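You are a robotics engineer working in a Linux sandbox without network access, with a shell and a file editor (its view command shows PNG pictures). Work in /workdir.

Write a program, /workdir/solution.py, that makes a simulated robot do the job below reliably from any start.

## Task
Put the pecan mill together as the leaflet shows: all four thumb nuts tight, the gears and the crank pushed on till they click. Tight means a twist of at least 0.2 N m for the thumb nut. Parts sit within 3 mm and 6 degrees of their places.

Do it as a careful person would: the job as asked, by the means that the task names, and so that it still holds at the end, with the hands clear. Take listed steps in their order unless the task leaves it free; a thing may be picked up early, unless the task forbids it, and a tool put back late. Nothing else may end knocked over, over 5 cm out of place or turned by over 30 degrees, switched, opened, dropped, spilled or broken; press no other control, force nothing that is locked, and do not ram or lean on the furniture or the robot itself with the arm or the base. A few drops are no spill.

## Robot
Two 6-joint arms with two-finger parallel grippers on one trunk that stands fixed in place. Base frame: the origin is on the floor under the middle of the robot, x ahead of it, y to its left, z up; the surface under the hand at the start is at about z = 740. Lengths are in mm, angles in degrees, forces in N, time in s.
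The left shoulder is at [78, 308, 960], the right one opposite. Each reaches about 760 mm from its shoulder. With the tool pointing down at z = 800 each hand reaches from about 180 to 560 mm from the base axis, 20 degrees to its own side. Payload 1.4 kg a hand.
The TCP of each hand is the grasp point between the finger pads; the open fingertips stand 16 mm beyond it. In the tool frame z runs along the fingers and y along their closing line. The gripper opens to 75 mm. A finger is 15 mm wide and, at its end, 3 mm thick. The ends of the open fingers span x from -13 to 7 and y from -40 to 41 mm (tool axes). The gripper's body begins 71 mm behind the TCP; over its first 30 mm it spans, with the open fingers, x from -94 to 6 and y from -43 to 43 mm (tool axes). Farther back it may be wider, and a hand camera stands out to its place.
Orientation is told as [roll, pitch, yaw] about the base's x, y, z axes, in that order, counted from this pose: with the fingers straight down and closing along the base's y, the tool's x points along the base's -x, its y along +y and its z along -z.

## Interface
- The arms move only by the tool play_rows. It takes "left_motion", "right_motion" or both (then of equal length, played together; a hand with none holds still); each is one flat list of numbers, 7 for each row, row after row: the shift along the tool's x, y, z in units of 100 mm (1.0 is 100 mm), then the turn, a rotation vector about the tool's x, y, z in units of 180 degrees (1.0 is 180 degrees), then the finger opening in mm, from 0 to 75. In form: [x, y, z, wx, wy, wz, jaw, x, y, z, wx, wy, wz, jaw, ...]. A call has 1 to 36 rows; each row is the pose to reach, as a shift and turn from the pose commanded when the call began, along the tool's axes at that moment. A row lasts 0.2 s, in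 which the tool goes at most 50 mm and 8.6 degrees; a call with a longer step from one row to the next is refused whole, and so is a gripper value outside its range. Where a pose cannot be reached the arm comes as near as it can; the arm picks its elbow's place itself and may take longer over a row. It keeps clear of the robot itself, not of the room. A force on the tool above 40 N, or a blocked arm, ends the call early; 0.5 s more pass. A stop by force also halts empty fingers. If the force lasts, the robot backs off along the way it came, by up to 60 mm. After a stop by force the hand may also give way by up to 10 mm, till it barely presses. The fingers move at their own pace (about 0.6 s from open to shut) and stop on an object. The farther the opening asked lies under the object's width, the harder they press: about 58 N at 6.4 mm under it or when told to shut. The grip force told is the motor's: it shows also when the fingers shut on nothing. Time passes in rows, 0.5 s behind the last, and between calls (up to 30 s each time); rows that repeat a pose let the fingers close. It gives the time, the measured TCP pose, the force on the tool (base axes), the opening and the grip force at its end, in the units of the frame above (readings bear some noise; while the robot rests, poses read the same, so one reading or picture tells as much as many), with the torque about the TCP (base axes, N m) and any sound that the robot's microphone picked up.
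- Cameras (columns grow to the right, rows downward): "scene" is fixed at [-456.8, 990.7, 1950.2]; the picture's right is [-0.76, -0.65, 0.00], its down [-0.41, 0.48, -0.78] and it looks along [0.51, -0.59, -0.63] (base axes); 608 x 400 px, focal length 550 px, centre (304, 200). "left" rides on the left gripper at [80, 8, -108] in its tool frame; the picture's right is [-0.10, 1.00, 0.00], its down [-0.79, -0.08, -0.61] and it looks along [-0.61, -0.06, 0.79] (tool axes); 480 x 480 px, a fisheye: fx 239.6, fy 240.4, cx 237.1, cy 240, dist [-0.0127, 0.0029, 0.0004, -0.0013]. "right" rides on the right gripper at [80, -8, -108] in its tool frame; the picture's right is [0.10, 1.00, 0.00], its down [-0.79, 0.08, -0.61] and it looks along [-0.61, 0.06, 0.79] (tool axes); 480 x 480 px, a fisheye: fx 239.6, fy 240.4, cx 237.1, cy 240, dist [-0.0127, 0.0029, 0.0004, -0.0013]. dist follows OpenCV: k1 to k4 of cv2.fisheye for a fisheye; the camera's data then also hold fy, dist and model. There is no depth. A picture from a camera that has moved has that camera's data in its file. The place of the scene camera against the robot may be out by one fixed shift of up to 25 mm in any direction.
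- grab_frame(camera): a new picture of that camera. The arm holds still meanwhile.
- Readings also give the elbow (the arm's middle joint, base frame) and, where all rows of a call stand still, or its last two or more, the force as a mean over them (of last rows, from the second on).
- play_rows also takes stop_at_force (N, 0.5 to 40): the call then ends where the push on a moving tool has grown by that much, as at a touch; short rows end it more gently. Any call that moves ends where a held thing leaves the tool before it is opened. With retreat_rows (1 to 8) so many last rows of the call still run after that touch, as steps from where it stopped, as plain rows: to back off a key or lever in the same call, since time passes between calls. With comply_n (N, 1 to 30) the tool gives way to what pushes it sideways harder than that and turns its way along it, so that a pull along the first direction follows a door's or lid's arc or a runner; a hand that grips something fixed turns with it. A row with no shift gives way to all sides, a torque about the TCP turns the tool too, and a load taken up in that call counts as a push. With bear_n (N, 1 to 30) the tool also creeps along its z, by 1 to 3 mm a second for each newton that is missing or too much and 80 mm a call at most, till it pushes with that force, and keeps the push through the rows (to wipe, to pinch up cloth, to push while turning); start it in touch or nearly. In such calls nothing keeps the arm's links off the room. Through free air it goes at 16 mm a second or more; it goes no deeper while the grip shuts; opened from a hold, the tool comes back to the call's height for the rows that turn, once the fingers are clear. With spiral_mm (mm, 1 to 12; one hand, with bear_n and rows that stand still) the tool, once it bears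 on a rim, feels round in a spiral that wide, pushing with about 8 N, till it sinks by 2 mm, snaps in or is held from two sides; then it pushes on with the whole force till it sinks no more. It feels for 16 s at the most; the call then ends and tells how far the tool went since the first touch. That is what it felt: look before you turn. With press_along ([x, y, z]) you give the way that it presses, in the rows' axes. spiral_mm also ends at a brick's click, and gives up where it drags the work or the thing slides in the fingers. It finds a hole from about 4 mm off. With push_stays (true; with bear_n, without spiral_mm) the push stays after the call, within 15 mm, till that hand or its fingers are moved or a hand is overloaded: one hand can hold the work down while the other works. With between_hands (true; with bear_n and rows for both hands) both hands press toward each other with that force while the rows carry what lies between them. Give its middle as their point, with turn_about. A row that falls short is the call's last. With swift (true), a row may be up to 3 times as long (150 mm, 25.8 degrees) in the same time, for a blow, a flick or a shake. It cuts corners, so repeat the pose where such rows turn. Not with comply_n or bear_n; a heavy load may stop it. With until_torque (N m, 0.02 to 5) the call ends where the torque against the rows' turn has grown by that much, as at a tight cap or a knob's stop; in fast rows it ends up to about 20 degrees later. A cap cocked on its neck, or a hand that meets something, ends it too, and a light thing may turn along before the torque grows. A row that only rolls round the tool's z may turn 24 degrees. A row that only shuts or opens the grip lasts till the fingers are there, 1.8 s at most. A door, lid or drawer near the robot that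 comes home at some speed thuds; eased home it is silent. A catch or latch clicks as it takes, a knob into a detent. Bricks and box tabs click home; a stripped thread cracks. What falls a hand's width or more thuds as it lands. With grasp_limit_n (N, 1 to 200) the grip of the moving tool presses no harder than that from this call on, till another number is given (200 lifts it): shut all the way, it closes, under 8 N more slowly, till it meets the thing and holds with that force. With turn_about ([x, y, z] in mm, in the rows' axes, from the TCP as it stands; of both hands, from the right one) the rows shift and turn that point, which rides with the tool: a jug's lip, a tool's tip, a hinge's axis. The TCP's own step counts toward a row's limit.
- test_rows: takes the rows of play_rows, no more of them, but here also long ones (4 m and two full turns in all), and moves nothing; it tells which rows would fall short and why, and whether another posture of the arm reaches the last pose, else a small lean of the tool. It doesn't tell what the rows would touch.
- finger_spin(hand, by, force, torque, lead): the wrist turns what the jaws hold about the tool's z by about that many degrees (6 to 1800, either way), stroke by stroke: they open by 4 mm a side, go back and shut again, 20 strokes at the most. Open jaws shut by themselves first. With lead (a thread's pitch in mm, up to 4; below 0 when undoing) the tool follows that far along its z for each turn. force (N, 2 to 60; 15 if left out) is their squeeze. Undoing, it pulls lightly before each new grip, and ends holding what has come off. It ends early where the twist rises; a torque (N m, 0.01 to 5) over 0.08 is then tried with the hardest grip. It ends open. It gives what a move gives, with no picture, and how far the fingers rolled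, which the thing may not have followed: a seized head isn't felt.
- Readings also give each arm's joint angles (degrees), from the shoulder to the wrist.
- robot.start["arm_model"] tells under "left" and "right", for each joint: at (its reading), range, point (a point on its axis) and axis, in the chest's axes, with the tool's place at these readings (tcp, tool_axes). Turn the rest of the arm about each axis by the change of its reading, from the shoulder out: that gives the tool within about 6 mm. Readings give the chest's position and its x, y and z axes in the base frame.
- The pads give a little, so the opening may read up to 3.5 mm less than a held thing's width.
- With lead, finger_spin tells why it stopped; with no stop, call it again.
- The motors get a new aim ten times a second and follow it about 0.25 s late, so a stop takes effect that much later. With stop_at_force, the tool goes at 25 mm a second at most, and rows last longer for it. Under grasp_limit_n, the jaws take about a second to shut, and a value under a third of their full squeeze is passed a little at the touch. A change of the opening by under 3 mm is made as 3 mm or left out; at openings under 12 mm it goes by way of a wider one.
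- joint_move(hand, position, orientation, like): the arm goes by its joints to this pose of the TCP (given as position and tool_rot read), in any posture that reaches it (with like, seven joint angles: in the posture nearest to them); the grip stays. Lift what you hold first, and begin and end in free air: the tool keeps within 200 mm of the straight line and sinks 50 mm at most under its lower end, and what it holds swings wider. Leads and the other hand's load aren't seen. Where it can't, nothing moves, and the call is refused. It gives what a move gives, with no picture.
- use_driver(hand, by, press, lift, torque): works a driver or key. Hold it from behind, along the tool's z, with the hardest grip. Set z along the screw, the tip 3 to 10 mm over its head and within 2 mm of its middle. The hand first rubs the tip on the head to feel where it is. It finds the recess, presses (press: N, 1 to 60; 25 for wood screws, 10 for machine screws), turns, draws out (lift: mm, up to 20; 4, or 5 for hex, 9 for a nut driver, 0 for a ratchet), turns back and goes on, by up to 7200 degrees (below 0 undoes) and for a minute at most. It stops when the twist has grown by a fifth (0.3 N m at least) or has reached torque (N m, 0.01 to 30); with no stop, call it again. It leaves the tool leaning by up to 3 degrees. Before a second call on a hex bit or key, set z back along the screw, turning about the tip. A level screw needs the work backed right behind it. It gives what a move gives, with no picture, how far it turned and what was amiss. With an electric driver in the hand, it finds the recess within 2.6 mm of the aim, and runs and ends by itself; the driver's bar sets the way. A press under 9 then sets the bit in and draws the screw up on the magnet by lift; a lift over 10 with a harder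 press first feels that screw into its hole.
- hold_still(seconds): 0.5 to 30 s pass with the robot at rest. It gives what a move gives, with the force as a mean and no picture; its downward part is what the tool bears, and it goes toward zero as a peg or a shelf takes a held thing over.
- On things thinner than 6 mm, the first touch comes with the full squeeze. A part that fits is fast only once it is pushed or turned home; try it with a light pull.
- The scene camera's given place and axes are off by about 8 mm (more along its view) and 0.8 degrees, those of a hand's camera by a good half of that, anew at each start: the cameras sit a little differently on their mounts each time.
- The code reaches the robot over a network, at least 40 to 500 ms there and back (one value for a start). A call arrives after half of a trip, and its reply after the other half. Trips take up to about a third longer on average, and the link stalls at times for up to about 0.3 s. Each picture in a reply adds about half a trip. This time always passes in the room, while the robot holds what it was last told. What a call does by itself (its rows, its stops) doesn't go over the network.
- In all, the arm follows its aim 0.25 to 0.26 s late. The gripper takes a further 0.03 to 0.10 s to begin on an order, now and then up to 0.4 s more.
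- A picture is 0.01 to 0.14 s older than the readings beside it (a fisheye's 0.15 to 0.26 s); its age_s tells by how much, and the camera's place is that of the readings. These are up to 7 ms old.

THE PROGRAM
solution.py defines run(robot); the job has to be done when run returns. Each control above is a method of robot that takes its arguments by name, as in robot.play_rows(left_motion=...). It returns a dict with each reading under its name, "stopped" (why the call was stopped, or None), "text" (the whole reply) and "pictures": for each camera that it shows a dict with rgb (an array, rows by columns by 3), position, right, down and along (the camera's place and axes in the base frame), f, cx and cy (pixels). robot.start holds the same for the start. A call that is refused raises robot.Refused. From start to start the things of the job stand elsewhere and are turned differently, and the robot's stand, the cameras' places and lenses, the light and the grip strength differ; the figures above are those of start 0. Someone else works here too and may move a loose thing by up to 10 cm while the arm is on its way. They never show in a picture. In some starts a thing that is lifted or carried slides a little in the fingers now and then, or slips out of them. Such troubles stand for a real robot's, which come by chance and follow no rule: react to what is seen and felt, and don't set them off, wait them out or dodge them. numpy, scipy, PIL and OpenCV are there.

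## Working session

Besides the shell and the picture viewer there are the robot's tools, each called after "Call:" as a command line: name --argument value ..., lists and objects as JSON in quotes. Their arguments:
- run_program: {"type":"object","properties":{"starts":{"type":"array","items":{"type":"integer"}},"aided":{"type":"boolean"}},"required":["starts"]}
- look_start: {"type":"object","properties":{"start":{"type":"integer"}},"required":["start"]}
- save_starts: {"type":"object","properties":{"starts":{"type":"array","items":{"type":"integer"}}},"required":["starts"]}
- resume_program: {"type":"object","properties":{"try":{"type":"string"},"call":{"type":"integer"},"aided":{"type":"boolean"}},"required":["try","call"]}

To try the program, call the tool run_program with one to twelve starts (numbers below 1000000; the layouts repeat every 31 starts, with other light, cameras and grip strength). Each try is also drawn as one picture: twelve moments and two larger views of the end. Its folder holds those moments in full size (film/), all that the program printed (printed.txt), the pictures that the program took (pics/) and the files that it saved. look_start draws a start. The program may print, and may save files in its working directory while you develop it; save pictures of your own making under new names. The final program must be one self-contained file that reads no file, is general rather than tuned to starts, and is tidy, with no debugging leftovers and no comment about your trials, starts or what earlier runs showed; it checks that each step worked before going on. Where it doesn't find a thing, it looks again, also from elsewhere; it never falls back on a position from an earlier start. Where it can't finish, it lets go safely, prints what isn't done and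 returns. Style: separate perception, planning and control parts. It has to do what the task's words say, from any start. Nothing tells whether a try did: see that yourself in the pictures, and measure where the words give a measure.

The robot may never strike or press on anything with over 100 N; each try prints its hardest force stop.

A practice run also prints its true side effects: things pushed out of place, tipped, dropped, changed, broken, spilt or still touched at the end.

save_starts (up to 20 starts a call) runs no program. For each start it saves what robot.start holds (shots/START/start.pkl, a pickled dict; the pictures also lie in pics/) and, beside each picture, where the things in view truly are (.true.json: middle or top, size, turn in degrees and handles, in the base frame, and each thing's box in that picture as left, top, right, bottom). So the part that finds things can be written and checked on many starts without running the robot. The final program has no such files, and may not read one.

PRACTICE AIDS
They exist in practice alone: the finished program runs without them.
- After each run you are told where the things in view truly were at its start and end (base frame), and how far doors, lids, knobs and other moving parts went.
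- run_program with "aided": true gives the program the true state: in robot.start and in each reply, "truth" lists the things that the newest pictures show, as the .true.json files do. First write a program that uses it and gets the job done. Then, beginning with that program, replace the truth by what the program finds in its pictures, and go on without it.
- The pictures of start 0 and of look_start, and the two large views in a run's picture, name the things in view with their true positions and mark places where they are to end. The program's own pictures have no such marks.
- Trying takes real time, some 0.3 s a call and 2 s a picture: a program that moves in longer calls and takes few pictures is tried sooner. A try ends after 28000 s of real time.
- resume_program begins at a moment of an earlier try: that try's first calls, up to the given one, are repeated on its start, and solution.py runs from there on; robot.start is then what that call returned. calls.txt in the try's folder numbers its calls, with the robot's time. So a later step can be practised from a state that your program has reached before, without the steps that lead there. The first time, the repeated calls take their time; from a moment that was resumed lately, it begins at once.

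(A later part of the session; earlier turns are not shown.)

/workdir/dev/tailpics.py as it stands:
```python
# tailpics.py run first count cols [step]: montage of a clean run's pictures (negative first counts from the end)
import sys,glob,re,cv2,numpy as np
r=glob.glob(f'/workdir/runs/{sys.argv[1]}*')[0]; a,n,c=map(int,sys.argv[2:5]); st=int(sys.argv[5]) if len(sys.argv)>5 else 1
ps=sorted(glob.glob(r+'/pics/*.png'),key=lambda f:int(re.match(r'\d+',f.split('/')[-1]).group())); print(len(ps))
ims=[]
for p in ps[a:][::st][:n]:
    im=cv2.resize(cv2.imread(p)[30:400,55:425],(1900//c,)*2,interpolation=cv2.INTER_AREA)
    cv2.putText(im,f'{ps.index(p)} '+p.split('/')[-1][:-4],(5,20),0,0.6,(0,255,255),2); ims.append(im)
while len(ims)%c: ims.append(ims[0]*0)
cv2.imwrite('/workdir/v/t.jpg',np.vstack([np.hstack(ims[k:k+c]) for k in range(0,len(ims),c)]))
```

View /workdir/v/t219.jpg

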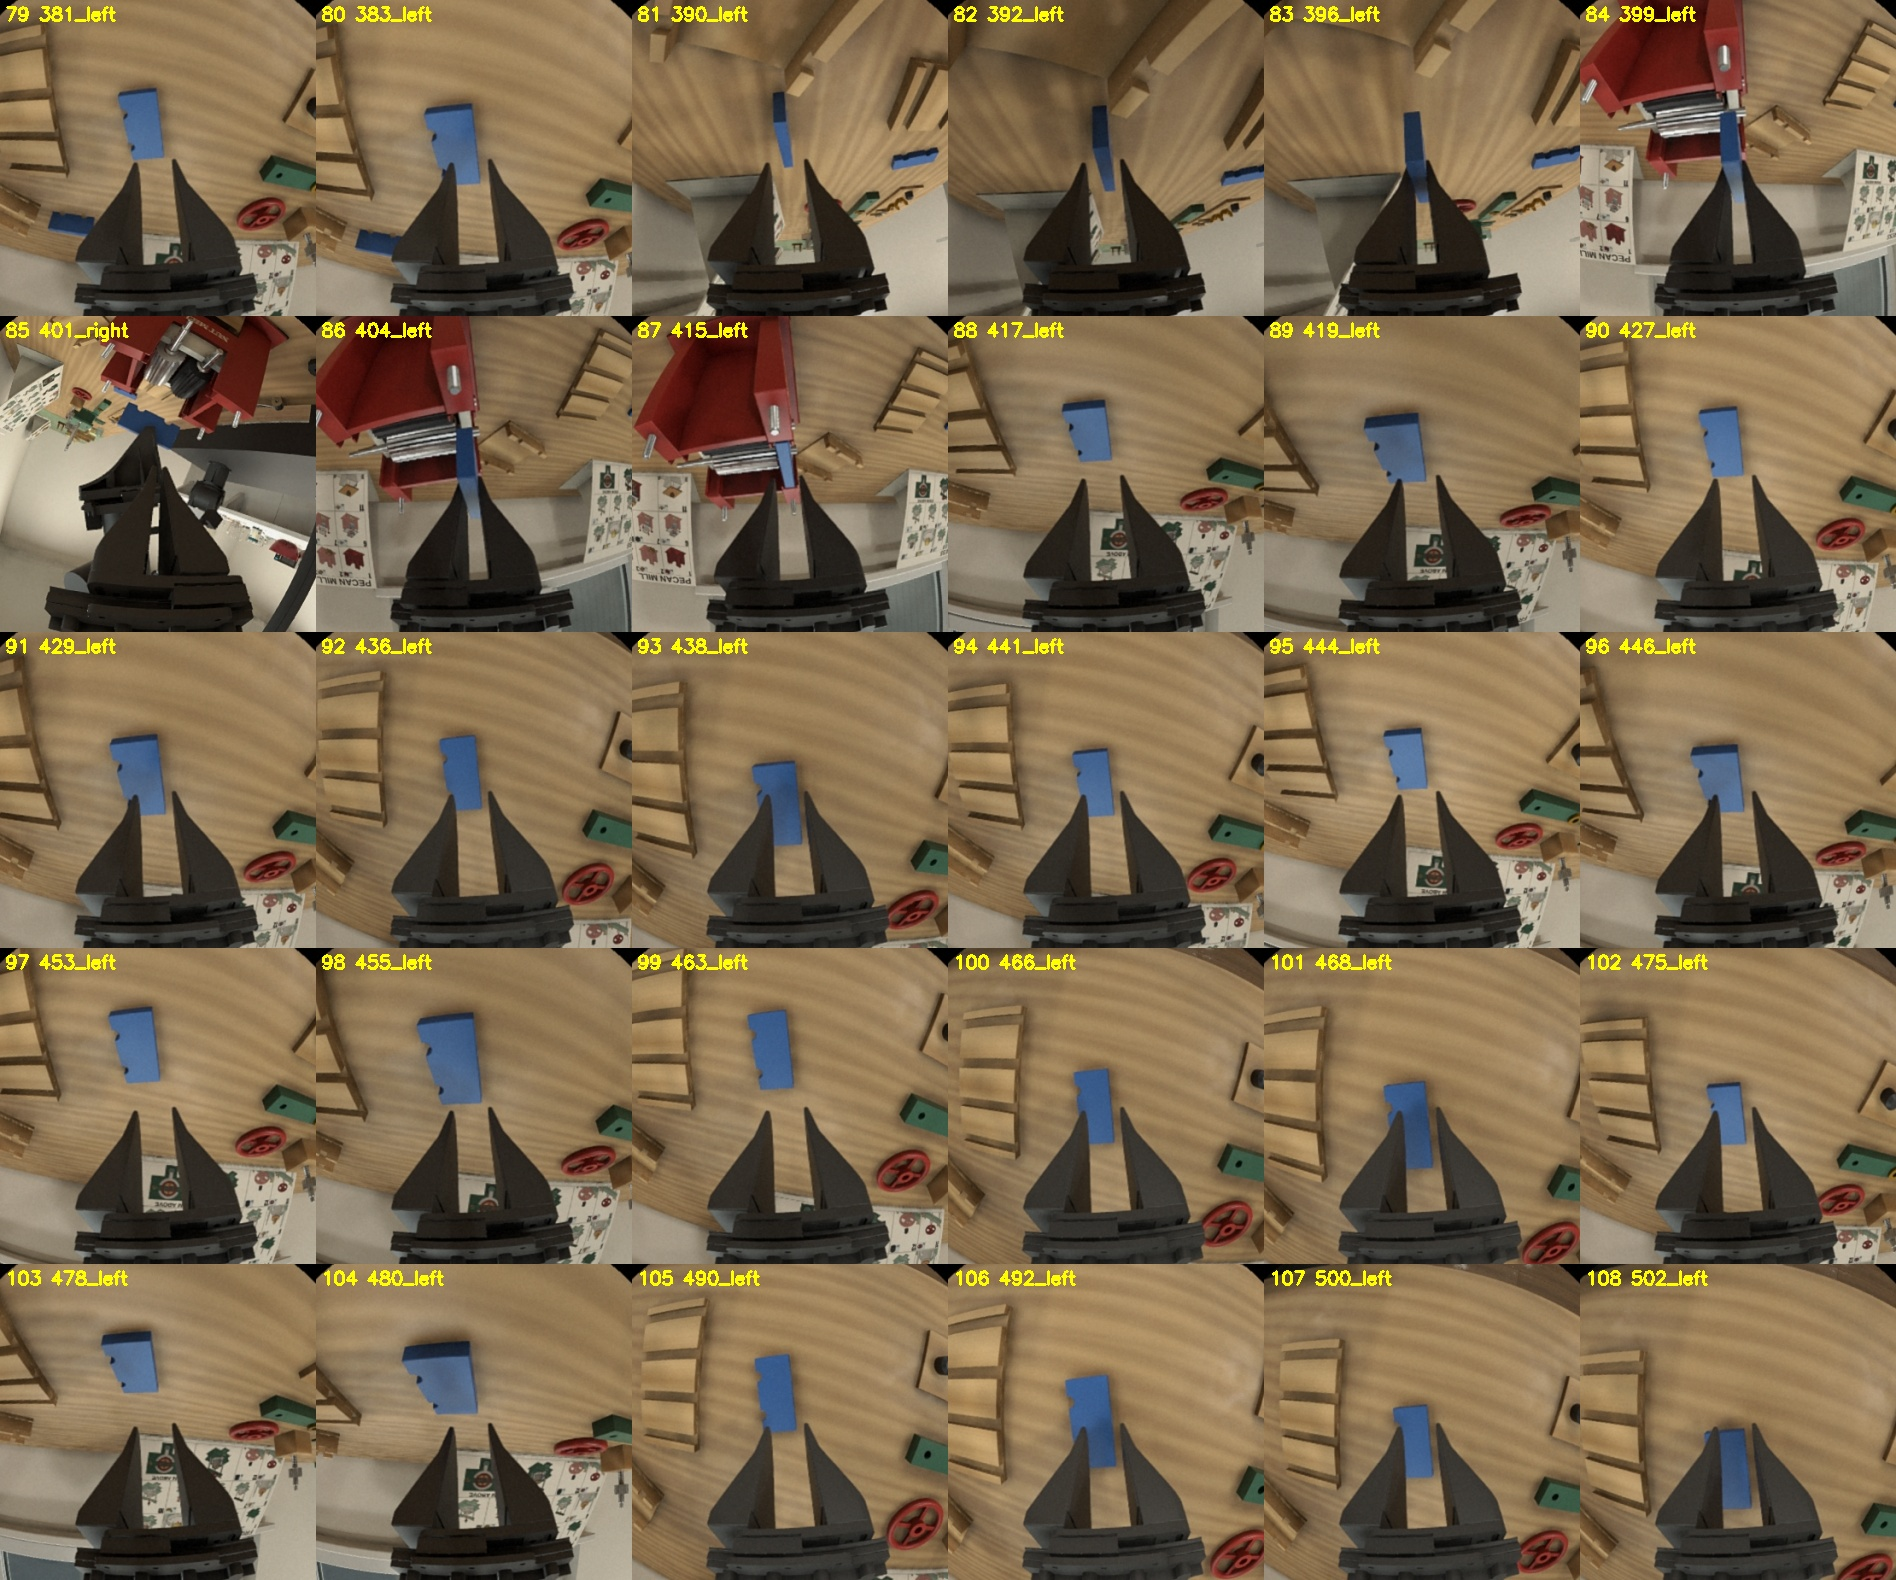

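View /workdir/v/t233.jpg

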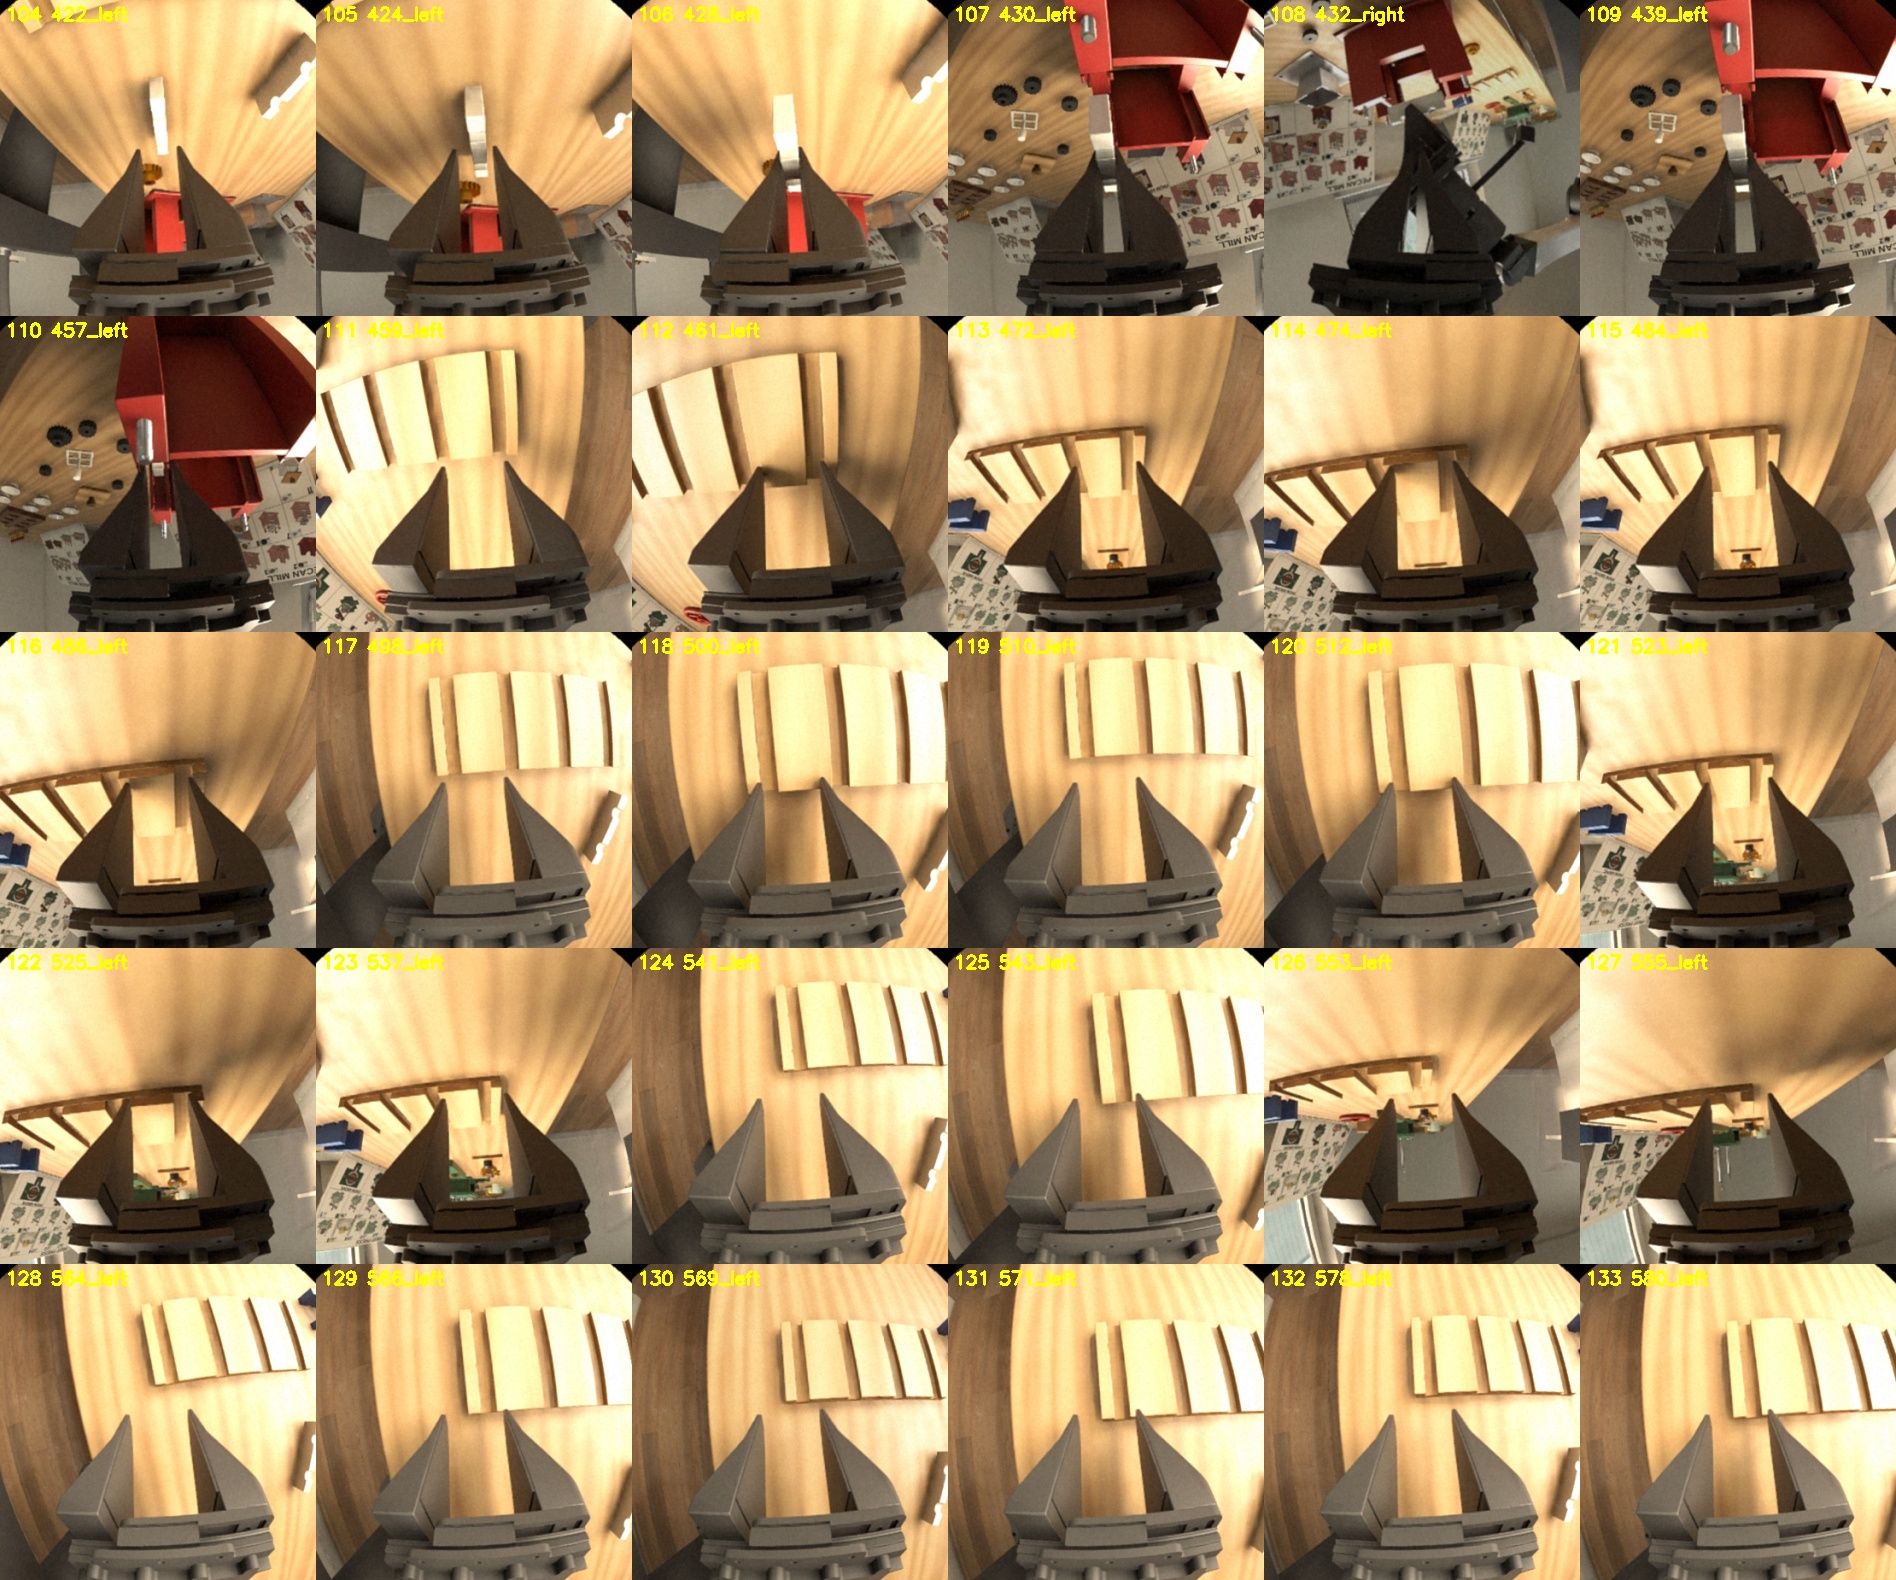

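```bash
cd /workdir; cat src/43_finder.py src/44_sights.py
```

```text
# ---------------------------------------------------------------- perception: finding parts

PAINTS = ("grey", "silver", "black", "white", "blue", "brass", "brown", "wooden")
LAYERS = np.array([4.0, 13.0, 22.0, 31.0, 42.0])
CELL = 4.0


def ramp(value, zero, one):
    return np.clip((value - zero) / (one - zero), 0, 1)


def paint_maps(view, window=np.s_[:, :]):
    """For each pixel and each of the paints, how well they agree: from 0 to 255."""
    light, red, blue = cv2.split(view.tint(window))
    rgb = np.float32(view.rgb[window]) + 8
    bluish = np.maximum(ramp(blue, 0.4, 0.55), ramp(rgb[..., 2] / rgb[..., 0], 1.1, 1.3) * ramp(red, -0.15, -0.25))
    grey = ramp(blue, 0.05, 0.15) * ramp(blue, 0.55, 0.42) * ramp(red, -0.01, -0.08)
    black = np.maximum(grey * ramp(light, 0.0, -0.35), ramp(light, -0.7, -1.1) * ramp(blue, -0.3, -0.1) * ramp(red, 0.25, 0.1))
    white = ramp(blue, 0.02, 0.11) * (1 - bluish) * ramp(red, 0.01, -0.05) * ramp(light, -0.7, -0.25)
    brown = ramp(red + 0.55 * blue, 0.02, 0.06) * ramp(light, -0.05, -0.2) * ramp(red, 0.35, 0.25) * ramp(blue, -0.2, -0.08)
    wooden = ramp(abs(light), 0.12, 0.35) * ramp(blue, 0.13, 0.06) * ramp(blue, -0.6, -0.4) * ramp(red, 0.4, 0.3)
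    return np.uint8(255 * np.dstack([grey, grey, black, white, bluish, ramp(blue, -0.3, -0.55), brown, wooden]))


def sight_lines(view, screens, rim=0):
    """The pixels that are taken neither by the hand nor by the screens (shapes with their places on the bench)."""
    mask, there = np.zeros_like(view.open_sight, np.uint8), inv(view.camera)
    for shape, place in screens:
        mask |= silhouette(view, shape, there @ place)
    return view.open_sight & (cv2.dilate(mask, np.ones((2 * rim + 1,) * 2)) == 0)


@lru_cache(maxsize=None)
def stencils(kind, rest):
    """For each turn of a lying part, weights on the cells round it: for its paints inside it, against them beside it."""
    place, period = (kind.rests + kind.tumbles)[rest]
    half = int(np.hypot(*apply(place, kind.shape.corners)[:, :2].T).max() / CELL) + 5
    grid = np.stack(np.meshgrid(*[CELL * np.arange(-half, half + 1)] * 2, LAYERS, indexing="ij"), axis=-1)
    coats = {paint: Shape([Piece(p.corners) for p in kind.shape.pieces if p.paint == paint])
             for paint in {p.paint for p in kind.shape.pieces} - {None}}
    found = {}
    for yaw in np.arange(0, max(period, 1), 15 if half < 22 else 10):
        points = apply(inv(spin(Z, yaw) @ place), grid.reshape(-1, 3))
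        depths = {paint: coat.depth(points).reshape(grid.shape[:-1]) for paint, coat in coats.items()}
        depths, found[yaw] = {paint: depth for paint, depth in depths.items() if depth.min() < 1}, []
        for paint, depth in depths.items():
            inside = ramp(depth, 1.5, -1.5)
            beside = (depth.min(axis=2, keepdims=True) > 7) & (depth < 15) & inside.any(axis=(0, 1))
            weights = (inside / inside.sum() - beside / beside.sum()) / len(depths)
            found[yaw] += [(PAINTS.index(paint), layer, np.float32(weights[..., layer]))
                           for layer in range(len(LAYERS)) if weights[..., layer].any()]
    return found


Guess = namedtuple("Guess", "score kind place usual")


class PaintVotes:
    """For cells above a stretch of the bench, the share of the pictures that show each paint there."""

    def __init__(self, views, screens, low=(100, -720), high=(900, 720)):
        self.grid = bench_grid(CELL, TABLE + LAYERS, low, high).astype(np.float32)
        votes, seen = np.zeros(self.grid.shape[:-1] + (len(PAINTS),), np.float32), np.float32(0.02)
        for view in views:
            points = apply(np.float32(inv(view.camera)), self.grid)
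            pixels = view.project(points)
            weight = view.sample(pixels, np.uint8(sight_lines(view, screens)))
            weight *= (250 / np.linalg.norm(points, axis=-1)) ** 4
            votes += weight[..., None] * view.sample(pixels, paint_maps(view))
            seen = seen + weight
        self.shares = np.ascontiguousarray((votes / (255 * seen[..., None])).transpose(3, 2, 0, 1))

    def guesses(self, kind, count, fallen):
        """The likeliest spots for a kind of part; for each the ways that it may lie there, the best first."""
        rests = kind.rests + kind.tumbles * fallen
        ways = [(rest, yaw) for rest in range(len(rests)) for yaw in stencils(kind, rest)]
        scores = np.array([sum(cv2.filter2D(self.shares[paint, layer], -1, weights)
                               for paint, layer, weights in stencils(kind, rest)[yaw]) for rest, yaw in ways])
        best = scores.max(axis=0)
        peaks = np.argwhere((best >= cv2.dilate(best, np.ones((9, 9)))) & (best > 0.1))
        for i, j in peaks[np.argsort(-best[tuple(peaks.T)])[:count]]:
            near = np.s_[max(i - 4, 0):i + 5, max(j - 4, 0):j + 5]
            spots = self.grid[near][:, :, 0, :2].reshape(-1, 2)
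            guesses = [Guess(score[near].max(), kind, flat_pose(*spots[score[near].argmax()], yaw, TABLE) @ rests[rest].place, rest == 0)
                       for (rest, yaw), score in zip(ways, scores)]
            yield sorted((g for g in guesses if g.score > 0.6 * best[i, j]), key=lambda g: -g.score)


def screens_for(view, things):
    there = inv(view.camera)
    return [view.hand] + [(shape, there @ place, 1.0) for shape, place in things]


def near_things(things, spot, reach=170):
    return [(shape, place) for shape, place in things if np.linalg.norm(apply(place, shape.centre) - spot) < shape.radius + reach]


def best_views(views, shape, place, things, count):
    """The pictures that show a thing the largest and least hidden."""
    points = apply(place, shape.centre + 0.6 * (shape.corners[::len(shape.corners) // 8] - shape.centre))
    rated = []
    for view in views:
        camera = view.camera
        clear = view.sample(view.project(apply(inv(camera), points)), np.uint8(view.open_sight))[:] > 0
        for screen, at in things:
            clear &= ~screen.hides(apply(inv(at), points), apply(inv(at), camera[:3, 3]), 3.0)
        rated.append(clear.mean() ** 2 / np.linalg.norm(camera[:3, 3] - points.mean(axis=0)))
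    return [views[k] for k in np.argsort(rated)[::-1][:count] if rated[k] > 1 / 900]


def paint_match(view, shape, place, screens):
    """By how much more a shape's paints show within its outline than round it."""
    whole = silhouette(view, shape, place)
    window = cv2.dilate(whole, np.ones((13, 13)))
    x, y, w, h = cv2.boundingRect(window)
    crop, sight = np.s_[y:y + h, x:x + w], view.open_sight.copy()
    for screen, at, _ in screens[1:]:
        sight &= (silhouette(view, screen, at) == 0) | (at[2, 3] > place[2, 3])
    around = (window > cv2.dilate(whole, np.ones((5, 5))))[crop] & sight[crop]
    if not around.any():
        return 0.0
    maps, matches = paint_maps(view, crop) / 255, []
    for paint in {p.paint for p in shape.pieces} - {None}:
        within = (silhouette(view, shape, place, [p for p in shape.pieces if p.paint == paint]) & sight)[crop] > 0
        if within.any():
            shown = maps[..., PAINTS.index(paint)]
            matches.append(shown[within].mean() - shown[around].mean())
    return np.mean(matches or [0.0])


Find = namedtuple("Find", "score kind place sightings likeness", defaults=((), 0.0))


def measure(kind, start, views, screens, calibration):
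    """Fits a lying part in several pictures at once, and rates how well it matches them: above 1 is a match."""
    shape, place = kind.shape, start
    doubts = [calibration.doubt(view, start) for view in views]
    for reach, sideways, yaw in ((9, 6, 6), (4, 1.5, 1.5)):
        loose = bench_doubt(place, sideways, min(sideways, kind.lift), yaw)
        fits = [search_shape(view, shape, inv(view.camera) @ place, doubt + loose, hidden, reach)
                for view, doubt, hidden in zip(views, doubts, screens)]
        measures = [(view.camera @ fit.place, (fit_noise(fit) + doubt) / (fit.score + 0.01) ** 2)
                    for view, fit, doubt in zip(views, fits, doubts)]
        place = merge(start, bench_doubt(start, 20, kind.lift, 20, 0.02), measures)
        if np.mean(sorted(fit.score for fit in fits)[-3:]) < 0.55 * kind.pass_mark:
            return Find(0.0, kind, start)
    matches = np.array(sorted((fit.score, paint_match(view, shape, fit.place, hidden)) for view, fit, hidden in zip(views, fits, screens)))
    score = matches[-3:].mean(axis=0) @ (1, 0.3) / kind.pass_mark
    likeness = matches.mean(axis=0).sum() if kind.small else score * sum(fit.count for fit in fits) ** (0.25 * (kind is BOX))
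    return Find(score, kind, place, list(zip(views, fits)), likeness)


def examine(guesses, views, things, calibration):
    """Tries the ways that a part may lie at a spot against the edges in the best pictures."""
    kind, spot = guesses[0].kind, guesses[0].place
    things = near_things(things, spot[:3, 3])
    views = best_views(views, kind.shape, spot, things, 5)
    if len(views) < 2:
        return Find(0.0, kind, spot)
    screens = [screens_for(view, things) for view in views]

    def promise(guess):
        return 0.5 * guess.score + 0.05 * guess.usual + np.mean([
            likely_shifts(view, kind.shape, inv(view.camera) @ guess.place, hidden, 9, 1)[0][1]
            for view, hidden in zip(views[:3], screens)])

    rivals, finds = sorted(guesses[:60 if kind.small else 24], key=promise, reverse=True) if len(guesses) > 1 else guesses, []
    while rivals and len(finds) < (7 if kind.small else 3 + len(kind.tumbles) // 2) and (not finds or finds[0][0].score > 0):
        finds.append((measure(kind, rivals[0].place, views, screens, calibration), rivals[0]))
        rivals = [g for g in rivals if gap(g.place, finds[-1][1].place @ kind.turns)[1].min() > 40]
    likest = max(finds, key=lambda tried: tried[0].likeness * (1 + (0.02 if kind.small else 0.04) * tried[1].usual))[0]
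    return likest._replace(score=max(find.score for find, _ in finds))


def overlaps(kind, place, things):
    core = apply(place, kind.shape.centre + 0.7 * (kind.balls[:, :3] - kind.shape.centre))
    return any(np.mean(shape.depth(apply(inv(at), core)) < (3 if kind.small else 7)) > 0.3 for shape, at in near_things(things, place[:3, 3], 60))


def find_parts(kind, count, fallen, votes, views, things, calibration):
    """Up to so many matches or near matches for a kind of part, apart from the things that are known."""
    finds = []
    for guesses in votes.guesses(kind, 8 + 4 * count, fallen):
        taken = things + [(kind.shape, find.place) for find in finds if find.score > 1.08]
        if len(taken) == len(things) + count:
            break
        if not overlaps(kind, guesses[0].place, taken):
            finds.append(examine(guesses, views, taken, calibration))
    chosen = []
    for find in sorted(finds, key=lambda find: -find.score):
        if find.score > 0.75 and not overlaps(kind, find.place, things + [(kind.shape, other.place) for other in chosen]):
            chosen.append(find)
    return chosen[:count]


def bare_share(views, screens):
    """For each cell of the bench, the share of the pictures that show nothing there but wood or the screens."""
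    grid = bench_grid(CELL)[:, :, 0]
    votes = seen = 0.1
    for view in views:
        light, red, blue = cv2.split(view.tint(np.s_[:, :]))
        rough = cv2.morphologyEx(light, cv2.MORPH_GRADIENT, np.ones((3, 3)))
        bare = ramp(rough, 0.22, 0.12) * ramp(abs(blue + 0.05), 0.2, 0.13) * ramp(abs(red + 0.5 * blue), 0.07, 0.04)
        points = apply(inv(view.camera), grid)
        pixels = view.project(points)
        weight = view.sample(pixels, np.uint8(sight_lines(view, screens, 5))) * np.minimum(1, 330 / np.linalg.norm(points, axis=-1)) ** 4
        votes, seen = votes + weight * view.sample(pixels, cv2.erode(bare, np.ones((3, 3)))), seen + weight
    return votes / seen
# ---------------------------------------------------------------- perception: taking stock, and close looks

def take_stock(views, wanted, bench, calibration, around=None, reach=220, mark=1.0):
    """Looks for so many parts of each kind, all over the bench or round a spot, on which a poorer match than the mark will do.

    Returns the finds, and the spots at which something nearly matched.
    """
    def passes(find):
        if Part(find.kind, find.place, bench.tried[find.kind]).strikes > 4:
            return find.score > 1
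        return find.score > (0.85 if around is not None and np.linalg.norm(find.place[:2, 3] - around[:2]) < 12 else mark)

    things = [thing for thing in bench.things() if thing[0] is not CRADLE or not set(ROLLERS) & set(wanted)] + [(CHEST, np.eye(4))]
    window = () if around is None else (around[:2] - reach, around[:2] + reach)
    votes, found, doubtful = PaintVotes(views, [things[0], things[-1]], *window), [], []
    for kind, count in wanted.items():
        finds = find_parts(kind, count, kind in bench.handled, votes, views, things, calibration)
        sure = [find for find in finds if passes(find)]
        found, things = found + sure, things + [(kind.shape, find.place) for find in sure]
        doubtful += [find.place[:3, 3] for find in finds if not passes(find)]
    return found, doubtful


def settle(finds, calibration):
    """Calibrates the arms on found parts as well, and gives the places that follow."""
    marks = [Landmark(find.place, find.kind.lift) for find in finds]
    for mark, find in zip(marks, finds):
        for view, fit in find.sightings:
            if fit.score > 0.45:
                calibration.add(view, mark, fit)
    calibration.solve(3)
    return [mark.place for mark in marks]


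def least_seen(views, bench, count, around=None):
    """The free spots within reach, or round a spot, that the pictures show the worst."""
    grid, things = bench_grid(CELL, TABLE + 10)[:, :, 0], bench.things() + [(CHEST, np.eye(4))]
    seen = 0.0
    for view in views:
        points = apply(inv(view.camera), grid)
        seen = seen + view.sample(view.project(points), np.uint8(sight_lines(view, things))) / np.linalg.norm(points, axis=-1) ** 4
    near = np.min([np.linalg.norm(CELLS - arm_base(side)[:2], axis=-1) for side in SIGNS], axis=0) < 750
    near &= around is None or np.linalg.norm(CELLS - around[:2], axis=-1) < 170
    taken = np.any([footprint(thing) for thing in things[:-1]], axis=0)
    free = near & (distance_transform_edt(~bench.top) < 120 / CELL) & (distance_transform_edt(~taken) > 12 / CELL)
    seen = np.where(free & (bench.clutter[0][0].depth(grid.reshape(-1, 3) + 40 * Z).reshape(free.shape) > 0), seen, np.inf)
    for _ in range(count):
        spot = grid[np.unravel_index(seen.argmin(), seen.shape)]
        seen = np.where(np.linalg.norm(grid - spot, axis=-1) < 130, np.inf, seen)
        yield spot


def sight_part(view, kind, place, things, doubt):
    """Where a part is, near a place, by one picture from close by; and how well it matches: above 1 is a match."""
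    screens = screens_for(view, near_things(things, place[:3, 3]))
    fit = search_shape(view, kind.shape, inv(view.camera) @ place, doubt, screens, 24)
    score = (fit.score + 0.3 * paint_match(view, kind.shape, fit.place, screens)) / kind.pass_mark
    note(view, f"{kind.name} {score:.2f} {fit.count}", (kind.shape, fit.place, screens))  #D
    return merge(place, doubt, [(view.camera @ fit.place, fit_noise(fit))]), score


def sight_held(view, kind, tool, doubt, usual):
    """The hand's pose in the axes of the part that it holds, its match, and whether the part has slid in the fingers.

    The doubt says how far the given pose may be out along the camera's line of sight, and in its lean.
    """
    def doubts(across, along, lean):
        carry = adjoint(tool @ spin(Y, -36))
        return carry @ spread(across, 0.5, along, 1.5, lean, 1.5) @ carry.T

    guess, screens = inv(tool @ view.arm.mount), [view.hand]
    reaches, doubt = ((4, 3, 2), 0.25) if kind.small else ((10, 6, 3, 2), min(doubt, 1))
    best = kept = fit_shape(view, kind.shape, guess, doubts(2, 1.4 * doubt, 3 * doubt), screens, reaches)
    for angle in (0, 12, -12, 24, -24, 36, -36)[:1 if kind.small else 7] if kept.score < 0.85 * usual else ():
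        turned = inv(view.arm.mount) @ spin(Y, angle) @ inv(tool)
        slid = search_shape(view, kind.shape, turned, doubts(6, 0.5, 1) if kind.small else doubts(6, 6, 6), screens, 20)
        step = pose_step(view.arm.mount @ kept.place @ inv(view.arm.mount @ slid.place))
        if abs(step[1]) < 3 and np.linalg.norm(step[[0, 2, 4]]) > 3:
            shown = edge_extent(view, kind.shape, slid.place, screens) / edge_extent(view, kind.shape, kept.place, screens)
            handicap = 0.08 + abs(angle) / 600 + max(0, np.hypot(step[0], step[2]) - 10) / 50
            best = max(best, slid._replace(score=slid.score * min(1, shown / 0.85) - handicap), key=lambda fit: fit.score)
    seen = inv(view.arm.mount @ best.place)
    return seen, best.score, best is not kept and bool(np.linalg.norm(pose_step(inv(tool) @ seen)[[0, 2, 4]]) > 3)


def sight_grip(view, kind, grip, tool, fingers, things):
    """The pose of another hand, which stands at a tool pose, in the axes of the part that it holds; and its match."""
    doubt = adjoint(grip) @ (spread(4, 2, 4, 1, 1, 1) if kind.small else spread(5, 1, 5, 1.5, 5, 1.5)) @ adjoint(grip).T
    seen, match = max((sight_part(view, kind, tool @ spin(Y, angle) @ inv(grip), things + [(fingers, tool)], doubt)
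                       for angle in (0, 7, -7, 14, -14)[:1 if kind.small else 5]), key=lambda sight: sight[1])
    return inv(seen) @ tool, match


FRAME_WITH_HOPPER = Shape(frame_pieces() + [piece.moved(shift(z=TOP)) for piece in hopper_pieces()], 4.0)


def sight_mill(view, bench, calibration, held=(), sideways=3.0, yaw=1.0):
    """Where the mill stands by one picture from close by, and how well it matches."""
    shape = FRAME_WITH_HOPPER if HOPPER_SEAT in bench.seated else FRAME
    screens = screens_for(view, near_things(bench.things(HOPPER_SEAT)[1:], bench.mill[:3, 3]) + list(held))
    guess, doubt = inv(view.camera) @ bench.mill, calibration.doubt(view, bench.mill) + bench_doubt(bench.mill, sideways, 0.5, yaw)
    fit = fit_shape(view, shape, guess, doubt, screens, (8, 5, 3, 2, 2))
    for angle in (0, -4 * yaw, 4 * yaw):
        if fit.score < 0.55:
            start = likely_shifts(view, shape, guess @ spin(Z, angle), screens, 36, 1)[0][0]
            fit = max(fit, fit_shape(view, shape, guess, 4 * doubt, screens, (10, 6, 3, 2, 2), start), key=lambda f: f.score)
    note(view, f"mill {fit.score:.2f} {fit.count}", (shape, fit.place, screens), *[(s, inv(view.camera) @ p, [view.hand]) for s, p in held])  #D
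    return view.camera @ fit.place, fit.score
```

```bash
cd /workdir; python3 dev/tailpics.py 049_start233 68 36 6; cp v/t.jpg v/t233.jpg; sed -n 1,75p src/45_kit.py
```

```text
134
# ---------------------------------------------------------------- planning: how parts are held and where they go

Grip = namedtuple("Grip", "tool width cost")
Rest = namedtuple("Rest", "place period")  # a part's place over a spot of the bench, and the turn that leaves it alike
SPINS = np.array([spin(Z, a) for a in range(0, 360, 15)])
FINGER_PADS = ((-3, 0, 0), (-1, 0, 8))


def carried(poses, balls):
    """The balls at each of the poses."""
    centres = balls[:, :3] @ poses[..., :3, :3].swapaxes(-1, -2) + poses[..., None, :3, 3]
    return np.concatenate([centres, np.broadcast_to(balls[:, 3:], centres.shape[:-1] + (1,))], axis=-1)


def pinches(spot, closing, width, pads=FINGER_PADS, cost=0.0, either_way=False):
    """Grips with the pads on a spot of a part, closing along an axis, the fingers coming from all round it."""
    y = unit(closing)
    x = unit(np.cross(y, Z if abs(y[2]) < 0.9 else X))
    base = pose(spot, np.c_[x, y, np.cross(x, y)])
    return [Grip(base @ spin(Z, flip) @ spin(Y, angle) @ shift(*np.negative(pad)), width, cost + pad[2] / 16)
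            for flip in ((0, 180) if either_way else (0,)) for angle in range(0, 360, 10) for pad in pads]


class Kind:
    """A kind of part: its shape, the turns that leave it alike, the ways that it can lie, and the grips that it allows."""

    def __init__(self, name, pieces, turns, rests, grips, pass_mark, weight, pitch=2.0, lift=0.3, skew_limit=12, margin=0.3, tips=()):
        self.name, self.shape, self.turns, self.rests = name, Shape(pieces, pitch), np.array(turns), rests
        self.tumbles = [self._tipped(unit(down)) for down in tips]  # the ways that it may lie after a fall
        self.pass_mark, self.weight, self.lift, self.skew_limit = pass_mark, weight, lift, skew_limit
        self.small = self.shape.radius < 30  # too small for a picture to tell its distance and its lean
        skin = Shape(pieces, 7.0).outline(1e4 * unit((1, 2, 3)))[0]
        self.balls = np.c_[skin, np.full(len(skin), 1.5)]
        self.grips = [grip for grip in grips if self._clears(grip, margin)]
        lying = carried(rests[0].place @ np.array([g.tool for g in self.grips]), hand_balls(40))
        self.handy = (lying[..., 2] - lying[..., 3]).min(axis=1) > 1.5  # the grips that the bench top leaves room for

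    def _tipped(self, down):
        place = pose(rotation=Rotation.align_vectors([-Z, X], [down, np.cross(down, (1, 2, 3))], (1e6, 1))[0].as_matrix())
        place = place @ shift(*-self.shape.centre)
        return Rest(shift(z=-apply(place, self.shape.corners)[:, 2].min()) @ place, 360 if any(down[:2]) else self.rests[0].period)

    def _clears(self, grip, margin):
        """True if the open fingers come to a grip without touching the part."""
        ways = (carried(grip.tool @ shift(z=-back), hand_balls(grip.width + 6)) for back in (0, 7, 14, 21, 28, 36))
        return all(np.min(self.shape.depth(balls[:, :3]) - balls[:, 3]) > margin for balls in ways)


@lru_cache(maxsize=None)
def hand_balls(jaw):
    """Balls (x, y, z, radius; tool axes) that fill the fingers, the gripper's body and its camera."""
    balls = []
    sections = np.array(FINGER[::-1])
    for z in (14, 11, 7, 3, -1, -5, -10, -15, -21, -28, -36, -46, -58):
        back, front, thick = [np.interp(z, sections[:, 0], sections[:, k]) for k in (1, 2, 3)]
        for x in np.linspace(back + thick / 2, front - thick / 2, 5):
            balls += [(x, side * (jaw + thick) / 2, z, thick / 2) for side in SIGNS]
    balls += [(x, y, -82, 17) for x in (-82, -56, -30, -5) for y in (-32, -11, 11, 32)]
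    balls += [(-44, 0, z, 38) for z in (-110, -135, -166)] + [(x, 0, -110, 13) for x in (5, 20, 35, 50, 65)]
    return np.array(balls + [(80, y, -108, 22) for y in (-8, 8)])


def bearing_kind(paint, height, notched_on_top):
    grips = [g for x, cost in ((0, 0), (-8, 0.3), (8, 0.3), (-32, 2), (32, 2))
             for g in pinches((x, 0, height - 7), Y, 10, ((-3, 0, 8),), cost)]
    grips += [g for x in (-32, 32) for g in pinches((x, 0, height / 2), Z, height, ((0, 0, 12),), 2, True)]
    grips += [g for x in (-32, 0, 32) for g in pinches((x, 0, 7), Y, 10, ((-3, 0, 8),), 2.5) if g.tool[2, 2] > 0.6]
    rests = [Rest(shift(), 180), Rest(shift(y=height / 2, z=5) @ LEVEL, 360)]
    return Kind(f"{paint} bearing", bearing_pieces(paint, height, notched_on_top), SPINS[::12], rests, grips, 0.76, 0.2,
                lift=3, skew_limit=48, tips=(X, Z))


def roller_kind(name, paint, crank_end):
    ends = [Grip(pose((dx, 0, 23.5), np.diag([-1, 1, -1])) @ spin(Z, flip), 65, 0) for flip in (0, 180) for dx in (-3, 0, 3)]
    return Kind(name, roller_pieces(paint, crank_end), [spin(Y, a) for a in range(0, 360, 6)],
```

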